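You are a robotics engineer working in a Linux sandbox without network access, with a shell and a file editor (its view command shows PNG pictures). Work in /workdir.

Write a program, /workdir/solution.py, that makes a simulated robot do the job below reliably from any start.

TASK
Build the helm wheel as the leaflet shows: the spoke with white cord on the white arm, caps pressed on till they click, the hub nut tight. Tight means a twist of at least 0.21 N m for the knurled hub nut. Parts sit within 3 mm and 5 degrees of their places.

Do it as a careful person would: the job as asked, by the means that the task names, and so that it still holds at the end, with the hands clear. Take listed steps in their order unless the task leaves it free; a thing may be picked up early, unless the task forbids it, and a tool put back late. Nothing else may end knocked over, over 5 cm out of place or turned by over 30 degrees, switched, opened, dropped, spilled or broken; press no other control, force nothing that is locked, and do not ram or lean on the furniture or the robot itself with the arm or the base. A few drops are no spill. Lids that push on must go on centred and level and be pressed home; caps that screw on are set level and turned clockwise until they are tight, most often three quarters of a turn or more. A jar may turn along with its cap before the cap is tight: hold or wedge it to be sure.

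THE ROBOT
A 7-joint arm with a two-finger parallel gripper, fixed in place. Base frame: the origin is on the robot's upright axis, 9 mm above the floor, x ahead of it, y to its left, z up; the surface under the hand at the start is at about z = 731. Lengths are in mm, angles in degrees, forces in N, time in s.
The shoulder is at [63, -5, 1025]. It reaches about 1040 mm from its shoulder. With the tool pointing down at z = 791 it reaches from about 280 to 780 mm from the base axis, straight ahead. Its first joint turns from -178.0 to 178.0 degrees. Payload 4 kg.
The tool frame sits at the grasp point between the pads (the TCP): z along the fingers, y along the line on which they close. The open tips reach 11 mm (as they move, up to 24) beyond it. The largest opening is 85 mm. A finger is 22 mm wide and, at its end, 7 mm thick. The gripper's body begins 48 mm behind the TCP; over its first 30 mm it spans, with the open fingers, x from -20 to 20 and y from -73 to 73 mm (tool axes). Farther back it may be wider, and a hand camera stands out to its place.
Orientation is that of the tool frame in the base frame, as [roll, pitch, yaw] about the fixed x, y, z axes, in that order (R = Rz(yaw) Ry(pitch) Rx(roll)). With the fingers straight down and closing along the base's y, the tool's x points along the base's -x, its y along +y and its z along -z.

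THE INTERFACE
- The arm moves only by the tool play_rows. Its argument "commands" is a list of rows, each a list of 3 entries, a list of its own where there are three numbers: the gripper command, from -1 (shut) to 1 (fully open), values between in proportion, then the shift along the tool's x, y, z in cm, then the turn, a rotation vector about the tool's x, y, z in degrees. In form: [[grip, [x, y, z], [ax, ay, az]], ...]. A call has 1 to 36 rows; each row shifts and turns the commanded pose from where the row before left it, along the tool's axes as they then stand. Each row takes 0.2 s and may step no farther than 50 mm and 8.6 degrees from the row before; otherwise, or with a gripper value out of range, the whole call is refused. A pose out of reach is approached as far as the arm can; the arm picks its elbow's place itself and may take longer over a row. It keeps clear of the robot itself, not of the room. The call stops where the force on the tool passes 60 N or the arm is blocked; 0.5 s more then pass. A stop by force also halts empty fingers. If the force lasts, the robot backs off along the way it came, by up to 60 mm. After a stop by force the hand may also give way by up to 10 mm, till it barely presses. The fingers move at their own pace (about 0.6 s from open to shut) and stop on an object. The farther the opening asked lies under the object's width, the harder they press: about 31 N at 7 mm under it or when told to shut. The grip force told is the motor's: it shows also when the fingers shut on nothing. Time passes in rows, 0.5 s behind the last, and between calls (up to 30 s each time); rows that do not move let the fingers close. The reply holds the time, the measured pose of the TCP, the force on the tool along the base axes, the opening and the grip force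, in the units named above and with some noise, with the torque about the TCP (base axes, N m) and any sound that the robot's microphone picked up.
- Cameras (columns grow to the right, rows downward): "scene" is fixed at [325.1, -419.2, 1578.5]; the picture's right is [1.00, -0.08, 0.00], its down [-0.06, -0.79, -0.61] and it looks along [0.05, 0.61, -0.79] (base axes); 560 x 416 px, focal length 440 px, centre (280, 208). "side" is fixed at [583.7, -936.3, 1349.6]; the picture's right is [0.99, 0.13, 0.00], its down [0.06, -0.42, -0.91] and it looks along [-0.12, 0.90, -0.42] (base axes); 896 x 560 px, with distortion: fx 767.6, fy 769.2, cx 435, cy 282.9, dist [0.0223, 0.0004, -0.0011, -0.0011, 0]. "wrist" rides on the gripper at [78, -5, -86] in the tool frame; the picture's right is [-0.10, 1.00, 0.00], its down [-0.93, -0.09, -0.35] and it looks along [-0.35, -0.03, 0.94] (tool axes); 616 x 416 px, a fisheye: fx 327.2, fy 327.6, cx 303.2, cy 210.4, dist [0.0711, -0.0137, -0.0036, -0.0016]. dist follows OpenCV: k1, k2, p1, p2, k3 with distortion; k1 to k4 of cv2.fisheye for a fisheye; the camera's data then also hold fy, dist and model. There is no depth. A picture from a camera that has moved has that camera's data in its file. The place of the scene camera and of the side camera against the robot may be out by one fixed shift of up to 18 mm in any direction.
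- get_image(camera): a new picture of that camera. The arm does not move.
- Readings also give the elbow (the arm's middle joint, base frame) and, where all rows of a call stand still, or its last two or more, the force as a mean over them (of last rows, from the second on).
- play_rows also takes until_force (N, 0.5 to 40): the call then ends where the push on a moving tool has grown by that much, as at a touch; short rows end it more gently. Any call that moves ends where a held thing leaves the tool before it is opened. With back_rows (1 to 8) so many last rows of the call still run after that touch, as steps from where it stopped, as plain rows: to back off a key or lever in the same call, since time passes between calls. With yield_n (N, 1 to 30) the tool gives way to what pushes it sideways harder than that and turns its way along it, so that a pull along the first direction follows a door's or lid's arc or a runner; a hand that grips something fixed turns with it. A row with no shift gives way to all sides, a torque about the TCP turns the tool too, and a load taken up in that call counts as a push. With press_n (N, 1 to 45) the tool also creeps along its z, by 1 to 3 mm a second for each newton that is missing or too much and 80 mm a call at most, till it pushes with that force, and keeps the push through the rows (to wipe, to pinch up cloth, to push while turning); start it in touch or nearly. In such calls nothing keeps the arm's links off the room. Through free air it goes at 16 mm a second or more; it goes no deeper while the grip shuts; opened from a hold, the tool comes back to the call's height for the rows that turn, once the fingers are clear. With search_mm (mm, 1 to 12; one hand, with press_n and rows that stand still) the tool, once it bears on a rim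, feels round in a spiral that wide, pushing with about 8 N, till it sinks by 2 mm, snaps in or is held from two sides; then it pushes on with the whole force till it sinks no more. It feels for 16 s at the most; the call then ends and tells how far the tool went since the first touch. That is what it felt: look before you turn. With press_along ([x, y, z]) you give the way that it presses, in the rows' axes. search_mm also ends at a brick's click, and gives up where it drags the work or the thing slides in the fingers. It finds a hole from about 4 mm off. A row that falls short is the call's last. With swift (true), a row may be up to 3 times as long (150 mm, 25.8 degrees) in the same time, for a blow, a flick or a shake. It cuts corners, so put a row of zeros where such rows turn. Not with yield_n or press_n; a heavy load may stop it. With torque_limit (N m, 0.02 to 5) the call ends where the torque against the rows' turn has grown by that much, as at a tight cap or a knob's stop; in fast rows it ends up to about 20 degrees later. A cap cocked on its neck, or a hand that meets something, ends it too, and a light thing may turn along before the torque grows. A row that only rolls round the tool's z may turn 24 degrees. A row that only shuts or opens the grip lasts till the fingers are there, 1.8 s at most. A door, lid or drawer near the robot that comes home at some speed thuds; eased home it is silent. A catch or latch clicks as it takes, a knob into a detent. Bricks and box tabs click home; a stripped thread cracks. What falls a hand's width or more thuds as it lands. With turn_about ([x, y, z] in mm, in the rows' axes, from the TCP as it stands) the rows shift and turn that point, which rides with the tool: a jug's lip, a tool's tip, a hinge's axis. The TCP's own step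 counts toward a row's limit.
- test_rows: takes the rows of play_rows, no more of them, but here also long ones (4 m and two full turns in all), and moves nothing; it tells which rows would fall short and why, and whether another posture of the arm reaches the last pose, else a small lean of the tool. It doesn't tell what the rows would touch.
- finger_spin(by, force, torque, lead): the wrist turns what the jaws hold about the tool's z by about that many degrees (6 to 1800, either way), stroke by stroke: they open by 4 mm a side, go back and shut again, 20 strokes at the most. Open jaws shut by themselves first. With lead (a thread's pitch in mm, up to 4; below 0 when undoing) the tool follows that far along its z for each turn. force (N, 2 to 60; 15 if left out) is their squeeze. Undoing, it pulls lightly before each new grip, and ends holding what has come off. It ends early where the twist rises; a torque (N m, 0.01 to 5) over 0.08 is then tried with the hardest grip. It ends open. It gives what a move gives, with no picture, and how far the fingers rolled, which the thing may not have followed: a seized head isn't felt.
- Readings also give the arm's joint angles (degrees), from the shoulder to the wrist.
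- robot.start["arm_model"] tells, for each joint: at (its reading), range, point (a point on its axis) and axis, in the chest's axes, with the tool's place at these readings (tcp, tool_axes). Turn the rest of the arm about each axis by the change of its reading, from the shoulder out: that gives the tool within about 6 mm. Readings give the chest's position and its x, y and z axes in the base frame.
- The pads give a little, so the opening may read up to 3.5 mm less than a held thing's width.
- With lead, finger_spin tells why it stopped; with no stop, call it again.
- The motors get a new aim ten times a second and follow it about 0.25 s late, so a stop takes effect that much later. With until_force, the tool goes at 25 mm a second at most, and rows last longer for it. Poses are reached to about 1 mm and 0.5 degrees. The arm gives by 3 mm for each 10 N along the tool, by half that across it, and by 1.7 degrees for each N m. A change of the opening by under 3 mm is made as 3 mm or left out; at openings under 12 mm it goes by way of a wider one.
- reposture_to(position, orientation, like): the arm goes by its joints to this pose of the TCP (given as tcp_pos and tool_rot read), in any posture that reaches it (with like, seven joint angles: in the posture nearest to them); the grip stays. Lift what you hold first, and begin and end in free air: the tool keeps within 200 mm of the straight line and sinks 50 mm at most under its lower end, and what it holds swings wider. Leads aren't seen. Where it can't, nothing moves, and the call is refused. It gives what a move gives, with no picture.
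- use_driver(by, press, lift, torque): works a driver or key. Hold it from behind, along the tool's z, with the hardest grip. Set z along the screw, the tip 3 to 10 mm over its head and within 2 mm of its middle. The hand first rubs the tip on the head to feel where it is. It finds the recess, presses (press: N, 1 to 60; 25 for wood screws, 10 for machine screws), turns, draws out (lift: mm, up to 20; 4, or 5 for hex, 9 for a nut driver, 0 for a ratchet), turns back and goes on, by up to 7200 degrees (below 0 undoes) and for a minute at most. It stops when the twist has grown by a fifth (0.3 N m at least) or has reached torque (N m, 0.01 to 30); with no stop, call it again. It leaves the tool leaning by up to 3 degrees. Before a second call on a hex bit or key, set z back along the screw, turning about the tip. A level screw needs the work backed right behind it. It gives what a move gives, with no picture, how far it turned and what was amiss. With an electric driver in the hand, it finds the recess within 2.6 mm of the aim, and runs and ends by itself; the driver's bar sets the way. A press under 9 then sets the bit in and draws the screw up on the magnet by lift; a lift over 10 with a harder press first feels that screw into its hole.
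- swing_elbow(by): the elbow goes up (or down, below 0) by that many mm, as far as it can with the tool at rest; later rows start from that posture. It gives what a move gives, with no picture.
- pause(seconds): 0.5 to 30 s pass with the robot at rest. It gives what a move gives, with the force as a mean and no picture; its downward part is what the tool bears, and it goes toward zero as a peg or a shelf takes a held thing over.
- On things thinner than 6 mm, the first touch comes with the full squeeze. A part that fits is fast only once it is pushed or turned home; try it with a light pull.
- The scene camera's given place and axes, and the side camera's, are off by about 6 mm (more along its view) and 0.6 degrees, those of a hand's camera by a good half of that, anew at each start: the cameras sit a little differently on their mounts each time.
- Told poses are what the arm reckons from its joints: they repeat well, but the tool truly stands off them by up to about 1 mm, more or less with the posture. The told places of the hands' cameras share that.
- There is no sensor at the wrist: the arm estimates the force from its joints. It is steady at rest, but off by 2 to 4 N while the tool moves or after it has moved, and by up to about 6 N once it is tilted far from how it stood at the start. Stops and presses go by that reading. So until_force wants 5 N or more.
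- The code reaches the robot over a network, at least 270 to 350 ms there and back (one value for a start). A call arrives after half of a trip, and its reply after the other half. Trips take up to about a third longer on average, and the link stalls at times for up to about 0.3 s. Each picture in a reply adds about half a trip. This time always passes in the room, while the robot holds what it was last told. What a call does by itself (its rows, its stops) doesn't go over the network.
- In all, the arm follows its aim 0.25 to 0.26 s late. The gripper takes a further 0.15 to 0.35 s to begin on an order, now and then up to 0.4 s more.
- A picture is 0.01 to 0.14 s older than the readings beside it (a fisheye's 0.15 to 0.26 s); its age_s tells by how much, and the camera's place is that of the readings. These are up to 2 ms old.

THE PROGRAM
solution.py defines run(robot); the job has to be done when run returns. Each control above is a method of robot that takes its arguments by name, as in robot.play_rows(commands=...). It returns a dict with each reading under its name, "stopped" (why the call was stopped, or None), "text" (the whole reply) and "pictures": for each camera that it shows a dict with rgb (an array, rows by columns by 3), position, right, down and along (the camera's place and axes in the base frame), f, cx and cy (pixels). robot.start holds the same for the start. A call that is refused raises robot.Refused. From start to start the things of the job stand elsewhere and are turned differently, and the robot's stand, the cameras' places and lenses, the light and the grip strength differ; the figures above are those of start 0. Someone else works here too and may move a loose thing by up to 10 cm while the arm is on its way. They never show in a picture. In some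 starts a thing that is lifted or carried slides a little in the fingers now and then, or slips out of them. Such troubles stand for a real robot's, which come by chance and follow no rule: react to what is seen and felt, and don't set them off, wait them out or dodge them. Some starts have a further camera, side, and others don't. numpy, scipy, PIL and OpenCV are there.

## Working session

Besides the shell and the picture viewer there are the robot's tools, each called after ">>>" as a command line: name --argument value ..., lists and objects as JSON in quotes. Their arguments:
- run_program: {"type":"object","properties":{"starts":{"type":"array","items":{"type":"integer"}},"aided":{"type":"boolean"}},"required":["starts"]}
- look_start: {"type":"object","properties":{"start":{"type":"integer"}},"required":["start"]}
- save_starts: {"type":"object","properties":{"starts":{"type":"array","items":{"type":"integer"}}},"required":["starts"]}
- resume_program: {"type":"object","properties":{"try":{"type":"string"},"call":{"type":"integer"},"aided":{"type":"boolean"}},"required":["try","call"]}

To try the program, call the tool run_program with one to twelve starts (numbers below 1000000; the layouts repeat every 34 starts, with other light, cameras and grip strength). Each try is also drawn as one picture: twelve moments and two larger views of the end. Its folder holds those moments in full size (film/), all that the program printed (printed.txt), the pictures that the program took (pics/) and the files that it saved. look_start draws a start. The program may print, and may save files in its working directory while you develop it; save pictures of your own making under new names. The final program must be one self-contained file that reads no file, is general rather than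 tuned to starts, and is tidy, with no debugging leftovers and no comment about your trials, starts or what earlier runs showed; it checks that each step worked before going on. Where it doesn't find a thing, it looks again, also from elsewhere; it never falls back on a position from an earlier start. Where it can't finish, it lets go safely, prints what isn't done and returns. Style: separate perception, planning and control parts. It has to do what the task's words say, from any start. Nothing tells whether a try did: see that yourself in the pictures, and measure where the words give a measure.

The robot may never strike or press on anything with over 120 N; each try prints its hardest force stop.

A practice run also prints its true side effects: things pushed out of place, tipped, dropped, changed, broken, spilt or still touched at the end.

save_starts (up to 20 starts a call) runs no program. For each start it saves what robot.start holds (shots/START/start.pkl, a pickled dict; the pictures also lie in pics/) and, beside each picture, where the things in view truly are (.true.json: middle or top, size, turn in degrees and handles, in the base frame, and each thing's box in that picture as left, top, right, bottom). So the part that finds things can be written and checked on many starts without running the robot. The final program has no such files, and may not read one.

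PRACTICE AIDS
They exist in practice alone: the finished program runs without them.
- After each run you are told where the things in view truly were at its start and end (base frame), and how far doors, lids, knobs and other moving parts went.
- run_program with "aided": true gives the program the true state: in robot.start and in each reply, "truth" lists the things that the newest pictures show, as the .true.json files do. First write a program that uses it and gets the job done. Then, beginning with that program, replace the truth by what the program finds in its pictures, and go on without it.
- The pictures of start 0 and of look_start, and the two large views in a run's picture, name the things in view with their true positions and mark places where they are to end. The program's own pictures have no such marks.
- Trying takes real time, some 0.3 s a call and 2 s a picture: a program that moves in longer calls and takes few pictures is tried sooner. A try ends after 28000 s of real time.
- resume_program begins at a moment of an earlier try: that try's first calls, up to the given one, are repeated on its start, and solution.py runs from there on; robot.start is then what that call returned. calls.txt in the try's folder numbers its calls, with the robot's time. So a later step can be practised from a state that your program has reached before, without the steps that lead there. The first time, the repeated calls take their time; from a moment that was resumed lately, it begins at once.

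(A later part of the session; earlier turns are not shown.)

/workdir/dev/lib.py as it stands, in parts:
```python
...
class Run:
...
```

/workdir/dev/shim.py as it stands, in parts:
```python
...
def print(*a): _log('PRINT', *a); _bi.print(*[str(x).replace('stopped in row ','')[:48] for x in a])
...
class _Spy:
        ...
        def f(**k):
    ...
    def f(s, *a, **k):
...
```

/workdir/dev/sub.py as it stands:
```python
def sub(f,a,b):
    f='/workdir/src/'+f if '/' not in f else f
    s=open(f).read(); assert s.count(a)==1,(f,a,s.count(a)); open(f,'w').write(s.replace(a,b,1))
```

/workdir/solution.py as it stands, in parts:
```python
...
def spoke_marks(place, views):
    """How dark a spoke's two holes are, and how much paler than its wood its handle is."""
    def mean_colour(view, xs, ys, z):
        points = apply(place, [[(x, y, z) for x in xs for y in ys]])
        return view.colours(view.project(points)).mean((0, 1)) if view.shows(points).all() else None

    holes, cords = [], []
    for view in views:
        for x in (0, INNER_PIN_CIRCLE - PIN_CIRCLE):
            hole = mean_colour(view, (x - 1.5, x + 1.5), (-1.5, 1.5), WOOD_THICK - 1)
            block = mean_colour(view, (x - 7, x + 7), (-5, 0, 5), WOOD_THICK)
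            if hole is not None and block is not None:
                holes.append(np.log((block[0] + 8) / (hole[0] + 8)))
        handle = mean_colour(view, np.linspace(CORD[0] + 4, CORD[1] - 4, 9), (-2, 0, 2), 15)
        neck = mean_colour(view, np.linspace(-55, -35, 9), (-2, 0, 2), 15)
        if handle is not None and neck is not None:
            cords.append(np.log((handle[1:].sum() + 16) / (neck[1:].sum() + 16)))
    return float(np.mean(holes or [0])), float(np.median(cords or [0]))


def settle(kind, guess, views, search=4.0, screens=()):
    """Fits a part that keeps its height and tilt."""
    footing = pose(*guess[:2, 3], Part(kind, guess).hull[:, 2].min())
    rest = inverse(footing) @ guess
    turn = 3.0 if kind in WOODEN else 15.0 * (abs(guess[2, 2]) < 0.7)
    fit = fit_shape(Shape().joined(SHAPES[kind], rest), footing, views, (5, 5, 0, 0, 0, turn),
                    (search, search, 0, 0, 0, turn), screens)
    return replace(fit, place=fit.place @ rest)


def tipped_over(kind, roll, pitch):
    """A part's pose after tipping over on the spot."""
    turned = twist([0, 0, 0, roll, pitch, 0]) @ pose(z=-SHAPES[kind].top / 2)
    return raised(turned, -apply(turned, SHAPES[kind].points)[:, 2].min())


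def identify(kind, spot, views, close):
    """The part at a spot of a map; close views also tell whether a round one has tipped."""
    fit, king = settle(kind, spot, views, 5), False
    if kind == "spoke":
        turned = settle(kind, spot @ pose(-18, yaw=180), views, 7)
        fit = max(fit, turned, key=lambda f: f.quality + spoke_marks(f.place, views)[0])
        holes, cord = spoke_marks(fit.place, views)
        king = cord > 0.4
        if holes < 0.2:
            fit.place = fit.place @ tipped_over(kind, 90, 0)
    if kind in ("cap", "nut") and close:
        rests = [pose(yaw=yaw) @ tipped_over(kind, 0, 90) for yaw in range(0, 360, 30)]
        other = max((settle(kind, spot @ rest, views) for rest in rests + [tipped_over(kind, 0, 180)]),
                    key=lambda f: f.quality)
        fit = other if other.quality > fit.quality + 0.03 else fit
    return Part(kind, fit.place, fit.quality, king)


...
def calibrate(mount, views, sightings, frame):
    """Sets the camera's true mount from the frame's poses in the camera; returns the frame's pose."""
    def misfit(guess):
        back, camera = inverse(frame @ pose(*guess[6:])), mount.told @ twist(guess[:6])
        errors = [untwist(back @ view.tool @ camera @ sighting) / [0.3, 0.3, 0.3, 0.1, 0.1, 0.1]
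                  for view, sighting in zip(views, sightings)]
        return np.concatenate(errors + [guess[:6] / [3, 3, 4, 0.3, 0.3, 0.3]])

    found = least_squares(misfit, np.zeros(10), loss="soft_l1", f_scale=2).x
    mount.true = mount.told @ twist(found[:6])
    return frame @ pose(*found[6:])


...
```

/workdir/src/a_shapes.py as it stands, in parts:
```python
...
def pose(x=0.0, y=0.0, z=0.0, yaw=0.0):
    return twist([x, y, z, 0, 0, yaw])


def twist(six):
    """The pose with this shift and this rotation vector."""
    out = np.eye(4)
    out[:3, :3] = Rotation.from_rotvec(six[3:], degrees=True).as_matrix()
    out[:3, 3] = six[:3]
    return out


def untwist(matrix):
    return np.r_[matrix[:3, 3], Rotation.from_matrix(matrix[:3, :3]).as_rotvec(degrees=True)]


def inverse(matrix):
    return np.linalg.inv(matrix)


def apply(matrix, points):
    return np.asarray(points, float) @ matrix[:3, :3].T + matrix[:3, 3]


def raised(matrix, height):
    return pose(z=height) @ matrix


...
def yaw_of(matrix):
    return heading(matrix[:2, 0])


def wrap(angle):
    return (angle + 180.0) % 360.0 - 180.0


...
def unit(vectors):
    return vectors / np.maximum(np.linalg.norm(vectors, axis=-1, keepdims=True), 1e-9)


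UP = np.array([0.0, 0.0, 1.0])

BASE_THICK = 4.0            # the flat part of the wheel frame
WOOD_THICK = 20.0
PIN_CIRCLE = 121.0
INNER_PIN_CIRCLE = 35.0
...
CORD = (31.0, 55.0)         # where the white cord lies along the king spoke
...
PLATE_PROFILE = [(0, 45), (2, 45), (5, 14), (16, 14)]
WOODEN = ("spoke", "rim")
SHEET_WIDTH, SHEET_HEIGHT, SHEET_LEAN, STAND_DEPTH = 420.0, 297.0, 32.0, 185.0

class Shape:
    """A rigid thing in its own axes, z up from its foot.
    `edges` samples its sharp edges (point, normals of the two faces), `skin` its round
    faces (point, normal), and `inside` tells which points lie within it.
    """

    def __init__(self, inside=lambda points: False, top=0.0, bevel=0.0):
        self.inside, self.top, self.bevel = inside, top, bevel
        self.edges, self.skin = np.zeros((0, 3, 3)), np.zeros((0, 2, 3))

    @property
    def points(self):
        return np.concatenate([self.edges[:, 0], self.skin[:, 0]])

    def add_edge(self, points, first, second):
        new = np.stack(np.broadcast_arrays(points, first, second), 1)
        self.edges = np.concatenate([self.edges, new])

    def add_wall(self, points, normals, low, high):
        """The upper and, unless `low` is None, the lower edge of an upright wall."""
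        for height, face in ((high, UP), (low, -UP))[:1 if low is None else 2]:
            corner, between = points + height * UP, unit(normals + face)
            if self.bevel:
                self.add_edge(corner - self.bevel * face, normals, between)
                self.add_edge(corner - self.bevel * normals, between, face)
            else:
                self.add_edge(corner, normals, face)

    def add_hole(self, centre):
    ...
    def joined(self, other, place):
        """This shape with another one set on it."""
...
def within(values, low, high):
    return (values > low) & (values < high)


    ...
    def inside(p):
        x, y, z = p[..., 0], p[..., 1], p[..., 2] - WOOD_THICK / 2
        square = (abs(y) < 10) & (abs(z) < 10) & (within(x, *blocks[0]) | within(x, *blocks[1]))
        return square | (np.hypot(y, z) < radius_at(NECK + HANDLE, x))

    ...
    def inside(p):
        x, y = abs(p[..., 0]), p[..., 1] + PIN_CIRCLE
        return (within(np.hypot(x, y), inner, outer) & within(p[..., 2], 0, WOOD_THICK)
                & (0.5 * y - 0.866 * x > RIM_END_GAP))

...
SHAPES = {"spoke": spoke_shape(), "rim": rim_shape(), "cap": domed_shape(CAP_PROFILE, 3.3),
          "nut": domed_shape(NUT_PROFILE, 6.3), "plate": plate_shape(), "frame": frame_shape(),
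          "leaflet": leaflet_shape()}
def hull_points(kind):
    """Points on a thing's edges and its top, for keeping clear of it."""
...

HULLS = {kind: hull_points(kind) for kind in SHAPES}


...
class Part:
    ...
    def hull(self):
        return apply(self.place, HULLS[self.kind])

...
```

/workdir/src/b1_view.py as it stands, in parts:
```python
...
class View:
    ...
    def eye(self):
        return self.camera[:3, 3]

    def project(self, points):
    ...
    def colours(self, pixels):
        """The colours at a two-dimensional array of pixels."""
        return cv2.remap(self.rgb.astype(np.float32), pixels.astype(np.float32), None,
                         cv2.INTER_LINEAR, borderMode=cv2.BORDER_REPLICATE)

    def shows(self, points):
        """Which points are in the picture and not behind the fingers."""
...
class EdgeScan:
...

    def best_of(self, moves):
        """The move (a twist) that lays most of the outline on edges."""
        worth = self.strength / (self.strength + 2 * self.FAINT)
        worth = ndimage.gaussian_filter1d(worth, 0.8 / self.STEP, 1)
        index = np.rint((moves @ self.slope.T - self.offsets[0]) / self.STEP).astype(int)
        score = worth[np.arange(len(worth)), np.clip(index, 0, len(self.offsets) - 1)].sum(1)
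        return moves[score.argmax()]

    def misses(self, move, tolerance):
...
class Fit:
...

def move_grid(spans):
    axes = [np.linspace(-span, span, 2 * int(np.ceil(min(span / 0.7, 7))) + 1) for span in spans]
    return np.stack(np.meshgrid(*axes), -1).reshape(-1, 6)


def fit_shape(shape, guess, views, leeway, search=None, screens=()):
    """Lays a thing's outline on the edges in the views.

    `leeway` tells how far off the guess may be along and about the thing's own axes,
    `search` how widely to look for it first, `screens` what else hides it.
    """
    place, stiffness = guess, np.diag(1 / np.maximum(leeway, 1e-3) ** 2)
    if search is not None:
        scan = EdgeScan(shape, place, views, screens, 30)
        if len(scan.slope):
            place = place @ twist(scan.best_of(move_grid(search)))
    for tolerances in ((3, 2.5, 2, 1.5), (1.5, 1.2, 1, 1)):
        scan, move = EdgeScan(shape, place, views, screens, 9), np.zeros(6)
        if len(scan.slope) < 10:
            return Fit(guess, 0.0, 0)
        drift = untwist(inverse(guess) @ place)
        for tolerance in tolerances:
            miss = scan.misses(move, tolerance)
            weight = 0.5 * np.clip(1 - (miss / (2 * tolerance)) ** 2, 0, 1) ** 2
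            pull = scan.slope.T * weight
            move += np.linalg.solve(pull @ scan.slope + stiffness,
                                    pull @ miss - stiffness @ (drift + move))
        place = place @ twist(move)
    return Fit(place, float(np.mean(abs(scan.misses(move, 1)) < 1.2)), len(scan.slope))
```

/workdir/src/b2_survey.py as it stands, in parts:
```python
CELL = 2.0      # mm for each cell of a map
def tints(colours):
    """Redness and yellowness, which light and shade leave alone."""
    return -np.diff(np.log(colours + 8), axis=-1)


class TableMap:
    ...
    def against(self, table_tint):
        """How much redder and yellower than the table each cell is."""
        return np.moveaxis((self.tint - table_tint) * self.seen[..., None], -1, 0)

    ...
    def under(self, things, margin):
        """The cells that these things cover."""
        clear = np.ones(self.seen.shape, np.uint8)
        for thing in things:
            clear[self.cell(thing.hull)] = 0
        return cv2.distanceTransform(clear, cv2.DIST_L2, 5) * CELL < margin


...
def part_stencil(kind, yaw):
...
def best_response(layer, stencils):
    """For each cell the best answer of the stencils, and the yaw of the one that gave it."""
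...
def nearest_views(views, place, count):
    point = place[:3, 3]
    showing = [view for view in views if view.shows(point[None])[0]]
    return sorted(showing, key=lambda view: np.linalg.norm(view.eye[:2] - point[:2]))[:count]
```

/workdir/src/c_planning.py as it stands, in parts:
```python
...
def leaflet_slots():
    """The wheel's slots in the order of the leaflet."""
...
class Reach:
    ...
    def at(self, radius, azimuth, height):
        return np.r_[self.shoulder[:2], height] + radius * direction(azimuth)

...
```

View /workdir/tmp/a.png

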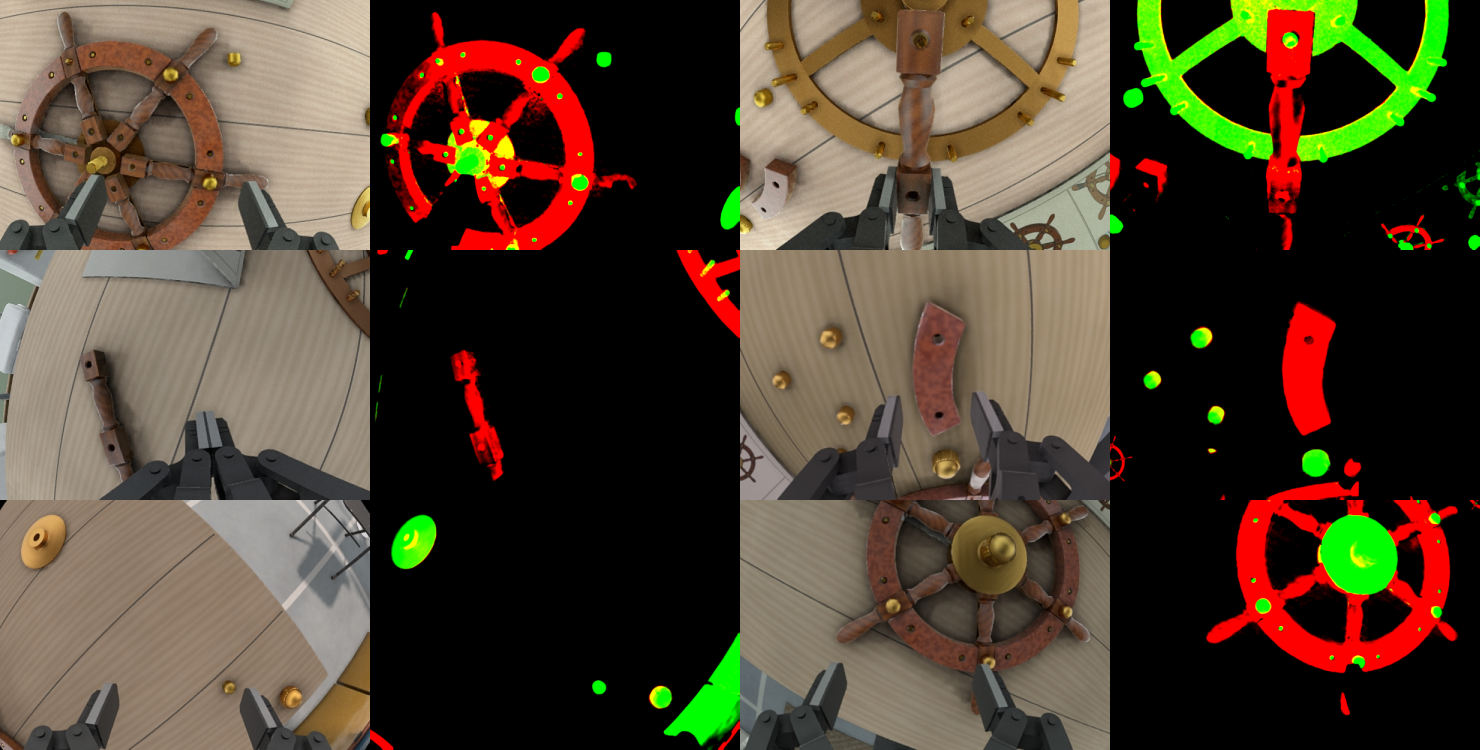

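```bash
cd /workdir
python3 - <<'E'
exec(open('/workdir/dev/sub.py').read())
sub('a_shapes.py','''HULLS = {kind: hull_points(kind) for kind in SHAPES}
''','''def body_points(kind, spacing=2.5):
    """Points all through a thing."""
    shape = SHAPES[kind]
    low, high = shape.points.min(0), np.r_[shape.points.max(0)[:2], shape.top]
    grid = np.stack(np.meshgrid(*(np.arange(a + 1, b, spacing) for a, b in zip(low, high))), -1)
    return np.random.default_rng(0).permutation(grid[shape.inside(grid)])


HULLS = {kind: hull_points(kind) for kind in SHAPES}
BODIES = {kind: body_points(kind) for kind in SHAPES if kind != "leaflet"}
''')
sub('a_shapes.py','''    @property
    def tipped(self):
        return self.place[2, 2] < 0.7''','''    @property
    def body(self):
        return apply(self.place, BODIES[self.kind])

    @property
    def tilt(self):
        return angle_between(self.place[:3, 2], UP)

    @property
    def tipped(self):
        return self.tilt > 45''')
sub('a_shapes.py','''UP = np.array([0.0, 0.0, 1.0])
''','''def angle_between(first, second):
    return float(np.degrees(np.arccos(np.clip(unit(first) @ unit(second), -1, 1))))


def apart(first, second):
    """The distance between two points, seen from above."""
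    return float(np.linalg.norm(first[:2] - second[:2]))


UP = np.array([0.0, 0.0, 1.0])
''')
sub('a_shapes.py','''    """The pose with this shift and this rotation vector."""
    out = np.eye(4)
    out[:3, :3] = Rotation.from_rotvec(six[3:], degrees=True).as_matrix()
    out[:3, 3] = six[:3]
    return out''','''    """The pose with this shift and this rotation vector; for several rows, several poses."""
    six = np.asarray(six, float)
    out = np.tile(np.eye(4), six.shape[:-1] + (1, 1))
    out[..., :3, :3] = Rotation.from_rotvec(six[..., 3:], degrees=True).as_matrix()
    out[..., :3, 3] = six[..., :3]
    return out''')
sub('b1_view.py','''    def best_of(self, moves):
        """The move (a twist) that lays most of the outline on edges."""
        worth = self.strength / (self.strength + 2 * self.FAINT)
        worth = ndimage.gaussian_filter1d(worth, 0.8 / self.STEP, 1)
        index = np.rint((moves @ self.slope.T - self.offsets[0]) / self.STEP).astype(int)
        score = worth[np.arange(len(worth)), np.clip(index, 0, len(self.offsets) - 1)].sum(1)
        return moves[score.argmax()]
''','''    def best_move(self, spans):
        """The move (a twist) within these spans that lays most of the outline on edges."""
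        chance = np.random.default_rng(0)
        some = chance.permutation(len(self.slope))[:700]
        worth = self.strength[some] / (self.strength[some] + 2 * self.FAINT)
        worth = ndimage.gaussian_filter1d(worth, 0.8 / self.STEP, 1)
        count = min(14 ** np.count_nonzero(spans), 4000)
        moves = chance.uniform(-1, 1, (count, 6)) * spans
        for spread in (0.25, 0.15, 0.1, 0.05, 0):
            index = np.rint((moves @ self.slope[some].T - self.offsets[0]) / self.STEP).astype(int)
            score = worth[np.arange(len(some)), index.clip(0, len(self.offsets) - 1)].sum(1)
            best = moves[np.argsort(-score)[:3 + count // 100]]
            moves = best.repeat(15, 0)
            moves = np.r_[best, np.clip(chance.normal(moves, spread * spans), -spans, spans)]
        return best[0]
''')
sub('b1_view.py','''def move_grid(spans):
    axes = [np.linspace(-span, span, 2 * int(np.ceil(min(span / 0.7, 7))) + 1) for span in spans]
    return np.stack(np.meshgrid(*axes), -1).reshape(-1, 6)


''','')
sub('b1_view.py','scan.best_of(move_grid(search))','scan.best_move(np.array(search, float))')
E
cat > src/b3_close.py <<'E'


def likeness(kind, red, yellow):
    """From 0 to 1, how much a tint, taken against the table's, is that of a part's material."""
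    excess = red - 0.04 if kind in WOODEN else yellow - 0.6 * np.maximum(red, 0) - 0.03
    return np.clip(excess / 0.14, 0, 1)


def spoke_marks(place, views):
    """How dark a spoke's two holes are, and how much paler than its wood its handle is."""
    def mean_colour(view, xs, ys, z):
        points = apply(place, [[(x, y, z) for x in xs for y in ys]])
        return view.colours(view.project(points)).mean((0, 1)) if view.shows(points).all() else None

    holes, cords = [], []
    for view in views:
        for x in (0, INNER_PIN_CIRCLE - PIN_CIRCLE):
            hole = mean_colour(view, (x - 1.5, x + 1.5), (-1.5, 1.5), WOOD_THICK - 1)
            block = mean_colour(view, (x - 7, x + 7), (-5, 0, 5), WOOD_THICK)
            if hole is not None and block is not None:
                holes.append(np.log((block[0] + 8) / (hole[0] + 8)))
        handle = mean_colour(view, np.linspace(CORD[0] + 4, CORD[1] - 4, 9), (-2, 0, 2), 15)
        neck = mean_colour(view, np.linspace(-55, -35, 9), (-2, 0, 2), 15)
        if handle is not None and neck is not None:
            cords.append(np.log((handle[1:].sum() + 16) / (neck[1:].sum() + 16)))
    return float(np.mean(holes or [0])), float(np.median(cords or [0]))


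def spoke_at(fit, views):
    """The spoke that a fit found; one that shows no holes lies on its side."""
    holes, cord = spoke_marks(fit.place, views)
    place = fit.place if holes > 0.2 else fit.place @ tipped_over("spoke", 90, 0)
    return Part("spoke", place, fit.quality, king=cord > 0.4)


def settle(kind, guess, views, search=4.0, screens=()):
    """Fits a part that keeps its height and tilt."""
    part = Part(kind, guess)
    footing = pose(*part.body.mean(0)[:2], part.hull[:, 2].min())
    rest = inverse(footing) @ guess
    turn = 3.0 if kind in WOODEN else 15.0 * within(part.tilt, 20, 160)
    fit = fit_shape(Shape().joined(SHAPES[kind], rest), footing, views, (5, 5, 0, 0, 0, turn),
                    (search, search, 0, 0, 0, turn * (kind in WOODEN)), screens)
    return replace(fit, place=fit.place @ rest)


def tipped_over(kind, roll, pitch):
    """A part's pose after tipping over on the spot."""
    turned = twist([0, 0, 0, roll, pitch, 0]) @ pose(z=-SHAPES[kind].top / 2)
    return raised(turned, -apply(turned, SHAPES[kind].points)[:, 2].min())


def other_rests(kind):
    """The poses of a cap or the nut on its side, on its shoulder and on its dome."""
    leaning = [pose(yaw=yaw) @ tipped_over(kind, 0, tilt) for tilt in (90, 127) for yaw in range(0, 360, 30)]
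    return leaning + [tipped_over(kind, 0, 180)]


def identify(kind, spot, views, screens, close):
    """The part at a spot of a map; close views also tell whether a round one has tipped."""
    fit = settle(kind, spot, views, 5, screens)
    if kind == "spoke":
        turned = settle(kind, spot @ pose(-18, yaw=180), views, 7, screens)
        return spoke_at(max(fit, turned, key=lambda f: f.quality + spoke_marks(f.place, views)[0]), views)
    if kind in DOMED and close and fit.quality > 0.3:
        other = max((settle(kind, fit.place @ rest, views, 3, screens) for rest in other_rests(kind)),
                    key=lambda f: f.quality)
        fit = other if other.quality > fit.quality + 0.03 else fit
    return Part(kind, fit.place, fit.quality)


def spot_parts(kind, views, chart, table, table_tint, free, screens, close):
    """The parts of one kind that lie on the table, on the free cells of a map; the surest first."""
    wooden, parts = kind in WOODEN, []
    stencils = ((yaw, part_stencil(kind, yaw)) for yaw in (range(0, 360, 4) if wooden else [0]))
    score, turn = best_response(likeness(kind, *chart.against(table_tint)) * free, stencils)
    score *= free
    while score.max() > 0.5:
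        best = np.unravel_index(score.argmax(), score.shape)
        spot = pose(*chart.points[best][:2], table, turn[best])
        part = identify(kind, spot, nearest_views(views, spot, 4 if close else 3), screens, close)
        if part.score * score[best] > 0.48 and part.score > (0.7 if close else 0.5):
            score *= ~chart.under([part], 7)
            parts.append(part)
        cv2.circle(score, (int(best[1]), int(best[0])), 10 if wooden else 4, 0.0, -1)
    return sorted(parts, key=lambda part: -part.score)


def stray_patches(kind, chart, table_tint, free):
    """The middles of the patches on a map's free cells that have a part's tint, the largest first."""
    patches, count = ndimage.label((likeness(kind, *chart.against(table_tint)) > 0.6) & free)
    cells = sorted((chart.points[patches == k + 1] for k in range(count)), key=len, reverse=True)
    return [patch.mean(0) for patch in cells if len(patch) * CELL ** 2 > 80]


class Traces:
    """Where, over the table, the views show a part's material that no known thing explains.

    This finds a part that has fallen on something, at whatever height and tilt it lies.
    """

    VOXEL, SIZE = 3.0, (140, 140, 26)

    def __init__(self, kind, views, middle, table_tint, known, screens):
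        self.kind, self.views, self.screens = kind, views, screens
        self.corner = middle - self.VOXEL * np.r_[self.SIZE[:2], 0] / 2
        self.points = self.corner + self.VOXEL * np.moveaxis(np.indices(self.SIZE), 0, -1)
        total, seen = np.zeros(self.SIZE), np.zeros(self.SIZE)
        for view in views:
            shown = view.shows(self.points)
            column, row = np.rint(view.project(self.points[shown])).astype(int).T
            total[shown] += self.unexplained(view, table_tint, known)[row, column]
            seen += shown
        self.evidence = total / np.maximum(seen, 2)
        self.ground = np.full(self.SIZE[:2], middle[2])
        solid = np.concatenate([thing.body for thing in known])
        np.maximum.at(self.ground, self.voxel(solid)[:2], solid[:, 2])

    def unexplained(self, view, table_tint, known):
        """For each pixel: 1 if it speaks for the part, -1 if against it, 0 if it cannot tell."""
        covered, alike = np.zeros((2,) + view.rgb.shape[:2], bool)
        for thing in known:
            mask = np.zeros(covered.shape, np.uint8)
            column, row = np.rint(view.project(thing.body)).clip(0, np.array(mask.shape[::-1]) - 1).astype(int).T
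            mask[row, column] = 1
            mask = cv2.dilate(mask, np.ones((7, 7))) > 0
            covered |= mask
            alike[mask] = thing.kind == "frame" or (thing.kind in WOODEN) == (self.kind in WOODEN)
        tint = tints(cv2.GaussianBlur(view.rgb.astype(np.float32), None, 1.0)) - table_tint
        share = likeness(self.kind, tint[..., 0], tint[..., 1])
        return np.where(covered, share * ~alike, 2 * share - 1)

    def voxel(self, points):
        index = np.rint((points - self.corner) / self.VOXEL).astype(int).clip(0, np.array(self.SIZE) - 1)
        return index[..., 0], index[..., 1], index[..., 2]

    def rate(self, places):
        """How far each pose must rise to clear the known things, and how much speaks for it then."""
        body = BODIES[self.kind][:120] @ places[:, :3, :3].swapaxes(1, 2) + places[:, None, :3, 3]
        rise = (self.ground[self.voxel(body)[:2]] - body[..., 2]).clip(0)
        rise = np.sort(rise, axis=1)[:, -4]
        return rise, self.evidence[self.voxel(body + rise[:, None, None] * UP)].mean(1)

    def guesses(self):
        """The few poses that suit the traces best, found by a random climb."""
        chance, count, body = np.random.default_rng(0), 6000, BODIES[self.kind]
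        weight = self.evidence.clip(0.01).ravel() ** 4
        angles = chance.normal(0, (12, 12, 0), (count, 3))
        angles[:, 0] += chance.choice([0, 0, 0, 0, 90, -90], count) * (self.kind == "rim")
        places = (twist(np.c_[chance.choice(self.points.reshape(-1, 3), count, p=weight / weight.sum()),
                              np.outer(chance.uniform(-180, 180, count), UP)])
                  @ twist(np.c_[0 * angles, angles]) @ twist(np.c_[-chance.choice(body, count), 0 * angles]))
        places, scores = places[np.argsort(-self.rate(places)[1])[:150]], np.full(150, -2.0)
        for spread in np.geomspace(5, 0.7, 250):
            tried = places @ twist(chance.normal(0, spread, (len(places), 6)))
            rise, score = self.rate(tried)
            tried[:, 2, 3] += rise
            better = score > scores
            places[better], scores[better] = tried[better], score[better]
        marks, kept = body[:30] if self.kind in WOODEN else body.mean(0), []
        for place in places[np.argsort(-scores)[:np.sum(scores > max(0.1, scores.max() / 2))]]:
            if all(abs(apply(place, marks) - apply(other, marks)).max() > 12 for other in kept):
                kept.append(place)
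        return kept[:4]

    def refine(self, guess):
        """The best fit, at any height and tilt, near a guess."""
        shape, turn = SHAPES[self.kind], 6 * (self.kind in WOODEN)
        starts, searches = [guess], [(9, 6, 9, 14, 8, turn), (4, 3, 4, 8, 4, turn / 2)]
        if self.kind == "spoke":
            starts = [guess @ flip @ pose(z=10) @ twist([0, 0, 0, roll, 0, 0]) @ pose(z=-10)
                      for flip in (pose(), pose(-18, yaw=180)) for roll in (-25, 0, 25)]
        elif self.kind in DOMED:
            footing = pose(*Part(self.kind, guess).body.mean(0) - shape.top / 2 * UP)
            starts, searches = [footing @ rest for rest in [pose()] + other_rests(self.kind)], [(6, 6, 6, 0, 0, 0)]
        fits = [Fit(start, 0.0, 0) for start in starts]
        for search in searches:
            fits = [fit_shape(shape, fit.place, self.views, (5, 5, 5, 10, 10, turn), search, self.screens)
                    for fit in fits]
        return max(fits, key=lambda fit: fit.quality)

    def find(self, hints=()):
        """The part that left the traces, or None; `hints` are further poses near which it may lie."""
        fits = [self.refine(guess) for guess in [*self.guesses(), *hints]]
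        for fit in sorted(fits, key=lambda fit: -fit.quality):
            rise, score = self.rate(fit.place[None])
            if fit.quality > 0.55 and rise[0] < 3 and score[0] > 0.1:
                return spoke_at(fit, self.views) if self.kind == "spoke" else Part(self.kind, fit.place, fit.quality)
        return None


def calibrate(mount, views, sightings, frame):
    """Sets the camera's true mount from the frame's poses in the camera; returns the frame's pose."""
    def misfit(guess):
        back, camera = inverse(frame @ pose(*guess[6:])), mount.told @ twist(guess[:6])
        errors = [untwist(back @ view.tool @ camera @ sighting) / [0.3, 0.3, 0.3, 0.1, 0.1, 0.1]
                  for view, sighting in zip(views, sightings)]
        return np.concatenate(errors + [guess[:6] / [3, 3, 4, 0.3, 0.3, 0.3]])

    found = least_squares(misfit, np.zeros(10), loss="soft_l1", f_scale=2).x
    mount.true = mount.told @ twist(found[:6])
    return frame @ pose(*found[6:])


def fit_held(kind, guess, view):
    """Fits a part between the fingers: as it was taken or, if that shows, slid and turned on the pads."""
    wooden = kind in WOODEN
    lengthwise = np.array([1, 0, 0, 0, 0, -np.degrees(1 / PIN_CIRCLE) * (kind == "rim")])

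    def best(pitches, leeway, search):
        fits = [fit_shape(SHAPES[kind], guess @ twist(slide * lengthwise) @ twist([0, 0, 0, 0, pitch, 0]),
                          [view], leeway, search) for slide in (0, -4, 4, -8, 8) for pitch in pitches]
        return max(fits, key=lambda fit: fit.quality - 0.003 * abs(untwist(inverse(guess) @ fit.place)).sum())

    kept = best([0], (2, 0.5, 0.2, 0, 0.2, 0.8 * wooden), (2, 0, 0, 0, 0, 0))
    needed = kept.quality + (0.06 if wooden else 0.12)
    if needed > 0.97:
        return kept
    turns = kind not in DOMED
    slid = best([0, -6, 6] if turns else [0], (2, 0.5, 3, 0, 4 * turns, 0.8 * wooden), (2, 0, 4, 0, 3 * turns, 0))
    return slid if slid.quality > needed else kept
E
python3 - <<'E'
exec(open('/workdir/dev/sub.py').read())
sub('a_shapes.py','''WOODEN = ("spoke", "rim")
''','''WOODEN, DOMED = ("spoke", "rim"), ("cap", "nut")
''')
E
cat > dev/t_close.py <<'E'
exec(open('/workdir/dev/lib.py').read())
import re
def looks(R):
    out=[];cur=None
    for l in open(R.dir+'/out.txt'):
        m=re.match(r'== look_around \[(.*)\]',l)
        if m: cur=[np.array([float(x) for x in m[1].split()]),[]]; out.append(cur)
        m=re.match(r'#\d+ PIC (\d+)',l)
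        if m and cur and len(cur[1])<4: cur[1].append(int(m[1]))
    res=[]
    for p,pics in out:
        B=[b for b in R.benches if pics and b['pic']>=pics[-1]]
        if len(pics)==4 and B: res.append((p,pics,B[0]))
    return res
def things(b):
    return [Part('frame',b['frame'])]+[Part(s.kind,b['frame']@s.seat) for s,f in zip(leaflet_slots(),b['filled']) if f],[Part(p['kind'],p['place'],p['score'],p['king']) for p in b['loose']]
if __name__=='__main__':
  for d in sorted(glob.glob('runs/010*')):
    R=Run(d[5:]); print(d,[(pics[0],int(apart(p,b['frame'][:3,3])),sum(b['filled'])) for p,pics,b in looks(R)])
E
python3 dev/t_close.py
```

```text
runs/010_start0 [(24, 0, 0), (42, 317, 4), (51, 302, 5), (69, 456, 9), (112, 419, 19), (122, 0, 20)]
runs/010_start1 [(24, 321, 0), (39, 384, 3), (51, 204, 5), (57, 419, 5), (69, 320, 7), (114, 198, 17), (119, 216, 17), (124, 254, 17), (128, 266, 17), (134, 252, 17), (139, 236, 17), (144, 219, 17), (149, 237, 17), (155, 241, 17)]
runs/010_start14 [(88, 292, 19), (98, 0, 20)]
runs/010_start21 [(24, 0, 0), (38, 177, 3), (106, 0, 20)]
runs/010_start22 [(80, 494, 16), (84, 530, 16), (93, 495, 17), (97, 494, 17), (102, 495, 17), (106, 492, 17), (123, 0, 20)]
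runs/010_start3 [(24, 291, 0), (29, 0, 0), (53, 467, 6), (71, 302, 10), (77, 282, 10), (81, 127, 10), (102, 437, 14), (107, 430, 14), (111, 495, 14), (116, 237, 14), (120, 222, 14), (125, 338, 14), (129, 344, 14)]
runs/010_start4 [(24, 208, 0), (44, 279, 5), (105, 0, 20)]
runs/010_start9 [(24, 59, 0), (30, 1, 0), (103, 0, 20)]
```

```bash
cd /workdir && cat > dev/t_hunt.py <<'E'
__name__='x'; exec(open('/workdir/dev/t_close.py').read())
def err(a,b):
    d=np.linalg.norm(a.body.mean(0)-b.body.mean(0))
    return 'd %.1f tilt %.0f/%.0f'%(d,a.tilt,b.tilt)+(' yaw %.0f'%wrap(yaw_of(a.place)-yaw_of(b.place)) if a.kind in WOODEN else '')
for run,first in [a.split(':') for a in sys.argv[1:]]:
    R=Run('010_start'+run); p,pics,b=[x for x in looks(R) if x[1][0]==int(first)][0]; V=[R.view(n) for n in pics]
    wheel,loose=things(b); mid=np.r_[p[:2],b['frame'][2,3]]
    for kind in ('spoke','rim','cap','plate','nut'):
        C=sorted([t for t in wheel+loose if t.kind==kind and apart(t.place[:3,3],p)<130],key=lambda t:apart(t.place[:3,3],p))[:1]
        for gone in C+[None]:
            t0=time.time(); known=[t for t in wheel+loose if t is not gone]
            sh=R.shape('wheel',[f and not(gone and np.allclose(b['frame']@s.seat,gone.place)) for s,f in zip(leaflet_slots(),b['filled'])])
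            T=Traces(kind,V,mid,b['tint'],known,[(sh,b['frame'])]); t1=time.time(); G=T.guesses(); t2=time.time(); f=T.find()
            if gone or G: print(run,first,kind,'none' if not gone else 'seated' if gone in wheel else 'loose','%.0f+%.0f+%.0fs'%(t1-t0,t2-t1,time.time()-t2),len(G),G and '%.2f'%T.rate(G[0][None])[1][0],G and gone and err(Part(kind,G[0]),gone),'=>',f and 'q %.2f e %.2f'%(f.score,T.rate(f.place[None])[1][0]),f and gone and err(f,gone),flush=True)
E
export OMP_NUM_THREADS=1; (timeout 560 python3 dev/t_hunt.py 1:51 21:38 4:105 > tmp/o1 2>&1 &  timeout 560 python3 dev/t_hunt.py 3:81 1:114 0:122 > tmp/o2 2>&1; wait); cat tmp/o1 tmp/o2
```

```text
1 51 spoke seated 1+0+3s 4 0.32 d 458.0 tilt 31/0 yaw -69 => None None
1 51 spoke none 1+0+3s 4 0.32 None => None None
1 51 rim loose 2+0+1s 4 0.65 d 5.5 tilt 5/0 yaw 3 => q 0.95 e 0.58 d 1.5 tilt 1/0 yaw 0
1 51 rim none 2+1+1s 4 0.31 None => q 0.62 e 0.21 None
1 51 cap loose 2+0+6s 4 1.00 d 1.0 tilt 4/0 => q 0.99 e 1.00 d 1.1 tilt 0/0
1 51 cap none 2+0+5s 4 0.82 None => q 0.88 e 0.40 None
1 51 plate none 2+0+1s 4 0.45 None => None None
1 51 nut none 2+0+6s 4 0.57 None => q 0.86 e 0.22 None
21 38 spoke loose 2+0+6s 4 0.97 d 1.2 tilt 2/0 yaw 0 => q 0.92 e 0.96 d 0.8 tilt 1/0 yaw -0
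21 38 cap none 2+0+3s 3 0.79 None => None None
21 38 plate none 2+0+1s 3 0.59 None => None None
21 38 nut none 2+0+3s 2 0.68 None => None None
4 105 spoke seated 2+0+5s 4 0.50 d 127.7 tilt 80/0 yaw -114 => None None
4 105 spoke none 2+0+4s 4 0.53 None => None None
4 105 rim seated 1+0+1s 4 0.57 d 119.4 tilt 82/0 yaw 20 => None None
4 105 rim none 2+1+1s 4 0.54 None => None None
4 105 cap seated 2+0+2s 1 0.77 d 3.5 tilt 5/0 => q 0.83 e 0.67 d 3.1 tilt 172/0
4 105 cap none 2+0+7s 4 0.25 None => None None
4 105 plate seated 2+0+2s 4 0.69 d 31.1 tilt 64/0 => None None
4 105 nut seated 2+0+4s 2 0.11 d 116.9 tilt 32/0 => None None
4 105 nut none 2+0+4s 2 0.11 None => None None
3 81 spoke seated 1+0+6s 4 0.33 d 4.0 tilt 8/0 yaw -0 => q 0.91 e 0.28 d 1.0 tilt 178/0 yaw -0
3 81 spoke none 2+0+2s 4 0.33 None => None None
3 81 rim seated 2+0+1s 4 0.28 d 12.2 tilt 73/0 yaw -8 => None None
3 81 rim none 2+0+1s 4 0.23 None => None None
3 81 cap none 2+0+7s 4 0.71 None => q 0.74 e 0.40 None
3 81 plate none 2+0+1s 4 0.37 None => None None
3 81 nut none 2+0+10s 4 0.49 None => None None
1 114 spoke seated 2+0+6s 4 0.19 d 33.5 tilt 35/0 yaw -178 => None None
1 114 spoke none 1+0+1s 1 0.10 None => None None
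1 114 rim seated 1+0+1s 4 0.30 d 23.0 tilt 35/0 yaw 5 => q 0.57 e 0.16 d 8.3 tilt 39/0 yaw 3
1 114 rim none 1+0+1s 1 0.11 None => None None
1 114 cap loose 2+0+6s 4 1.00 d 0.8 tilt 4/90 => q 0.94 e 0.99 d 0.1 tilt 89/90
1 114 cap none 2+0+5s 4 0.95 None => q 0.80 e 0.69 None
1 114 plate none 1+0+1s 4 0.51 None => q 0.57 e 0.41 None
1 114 nut none 1+0+6s 4 0.64 None => q 0.84 e 0.37 None
0 122 spoke seated 2+1+6s 4 0.72 d 146.3 tilt 76/0 yaw 119 => None None
0 122 spoke none 2+1+5s 4 0.71 None => None None
0 122 rim seated 1+0+1s 4 0.73 d 145.9 tilt 78/0 yaw -8 => None None
0 122 rim none 2+0+1s 4 0.73 None => None None
0 122 cap seated 2+0+6s 4 0.99 d 80.9 tilt 10/0 => q 0.88 e 0.95 d 2.7 tilt 90/0
0 122 cap none 2+0+6s 4 0.99 None => None None
0 122 plate seated 2+1+1s 4 0.83 d 109.8 tilt 73/0 => None None
0 122 plate none 2+0+1s 4 0.83 None => None None
0 122 nut seated 2+0+3s 2 0.92 d 115.3 tilt 68/0 => q 0.57 e 0.67 d 114.0 tilt 81/0
0 122 nut none 2+0+4s 2 0.92 None => q 0.57 e 0.67 None
```

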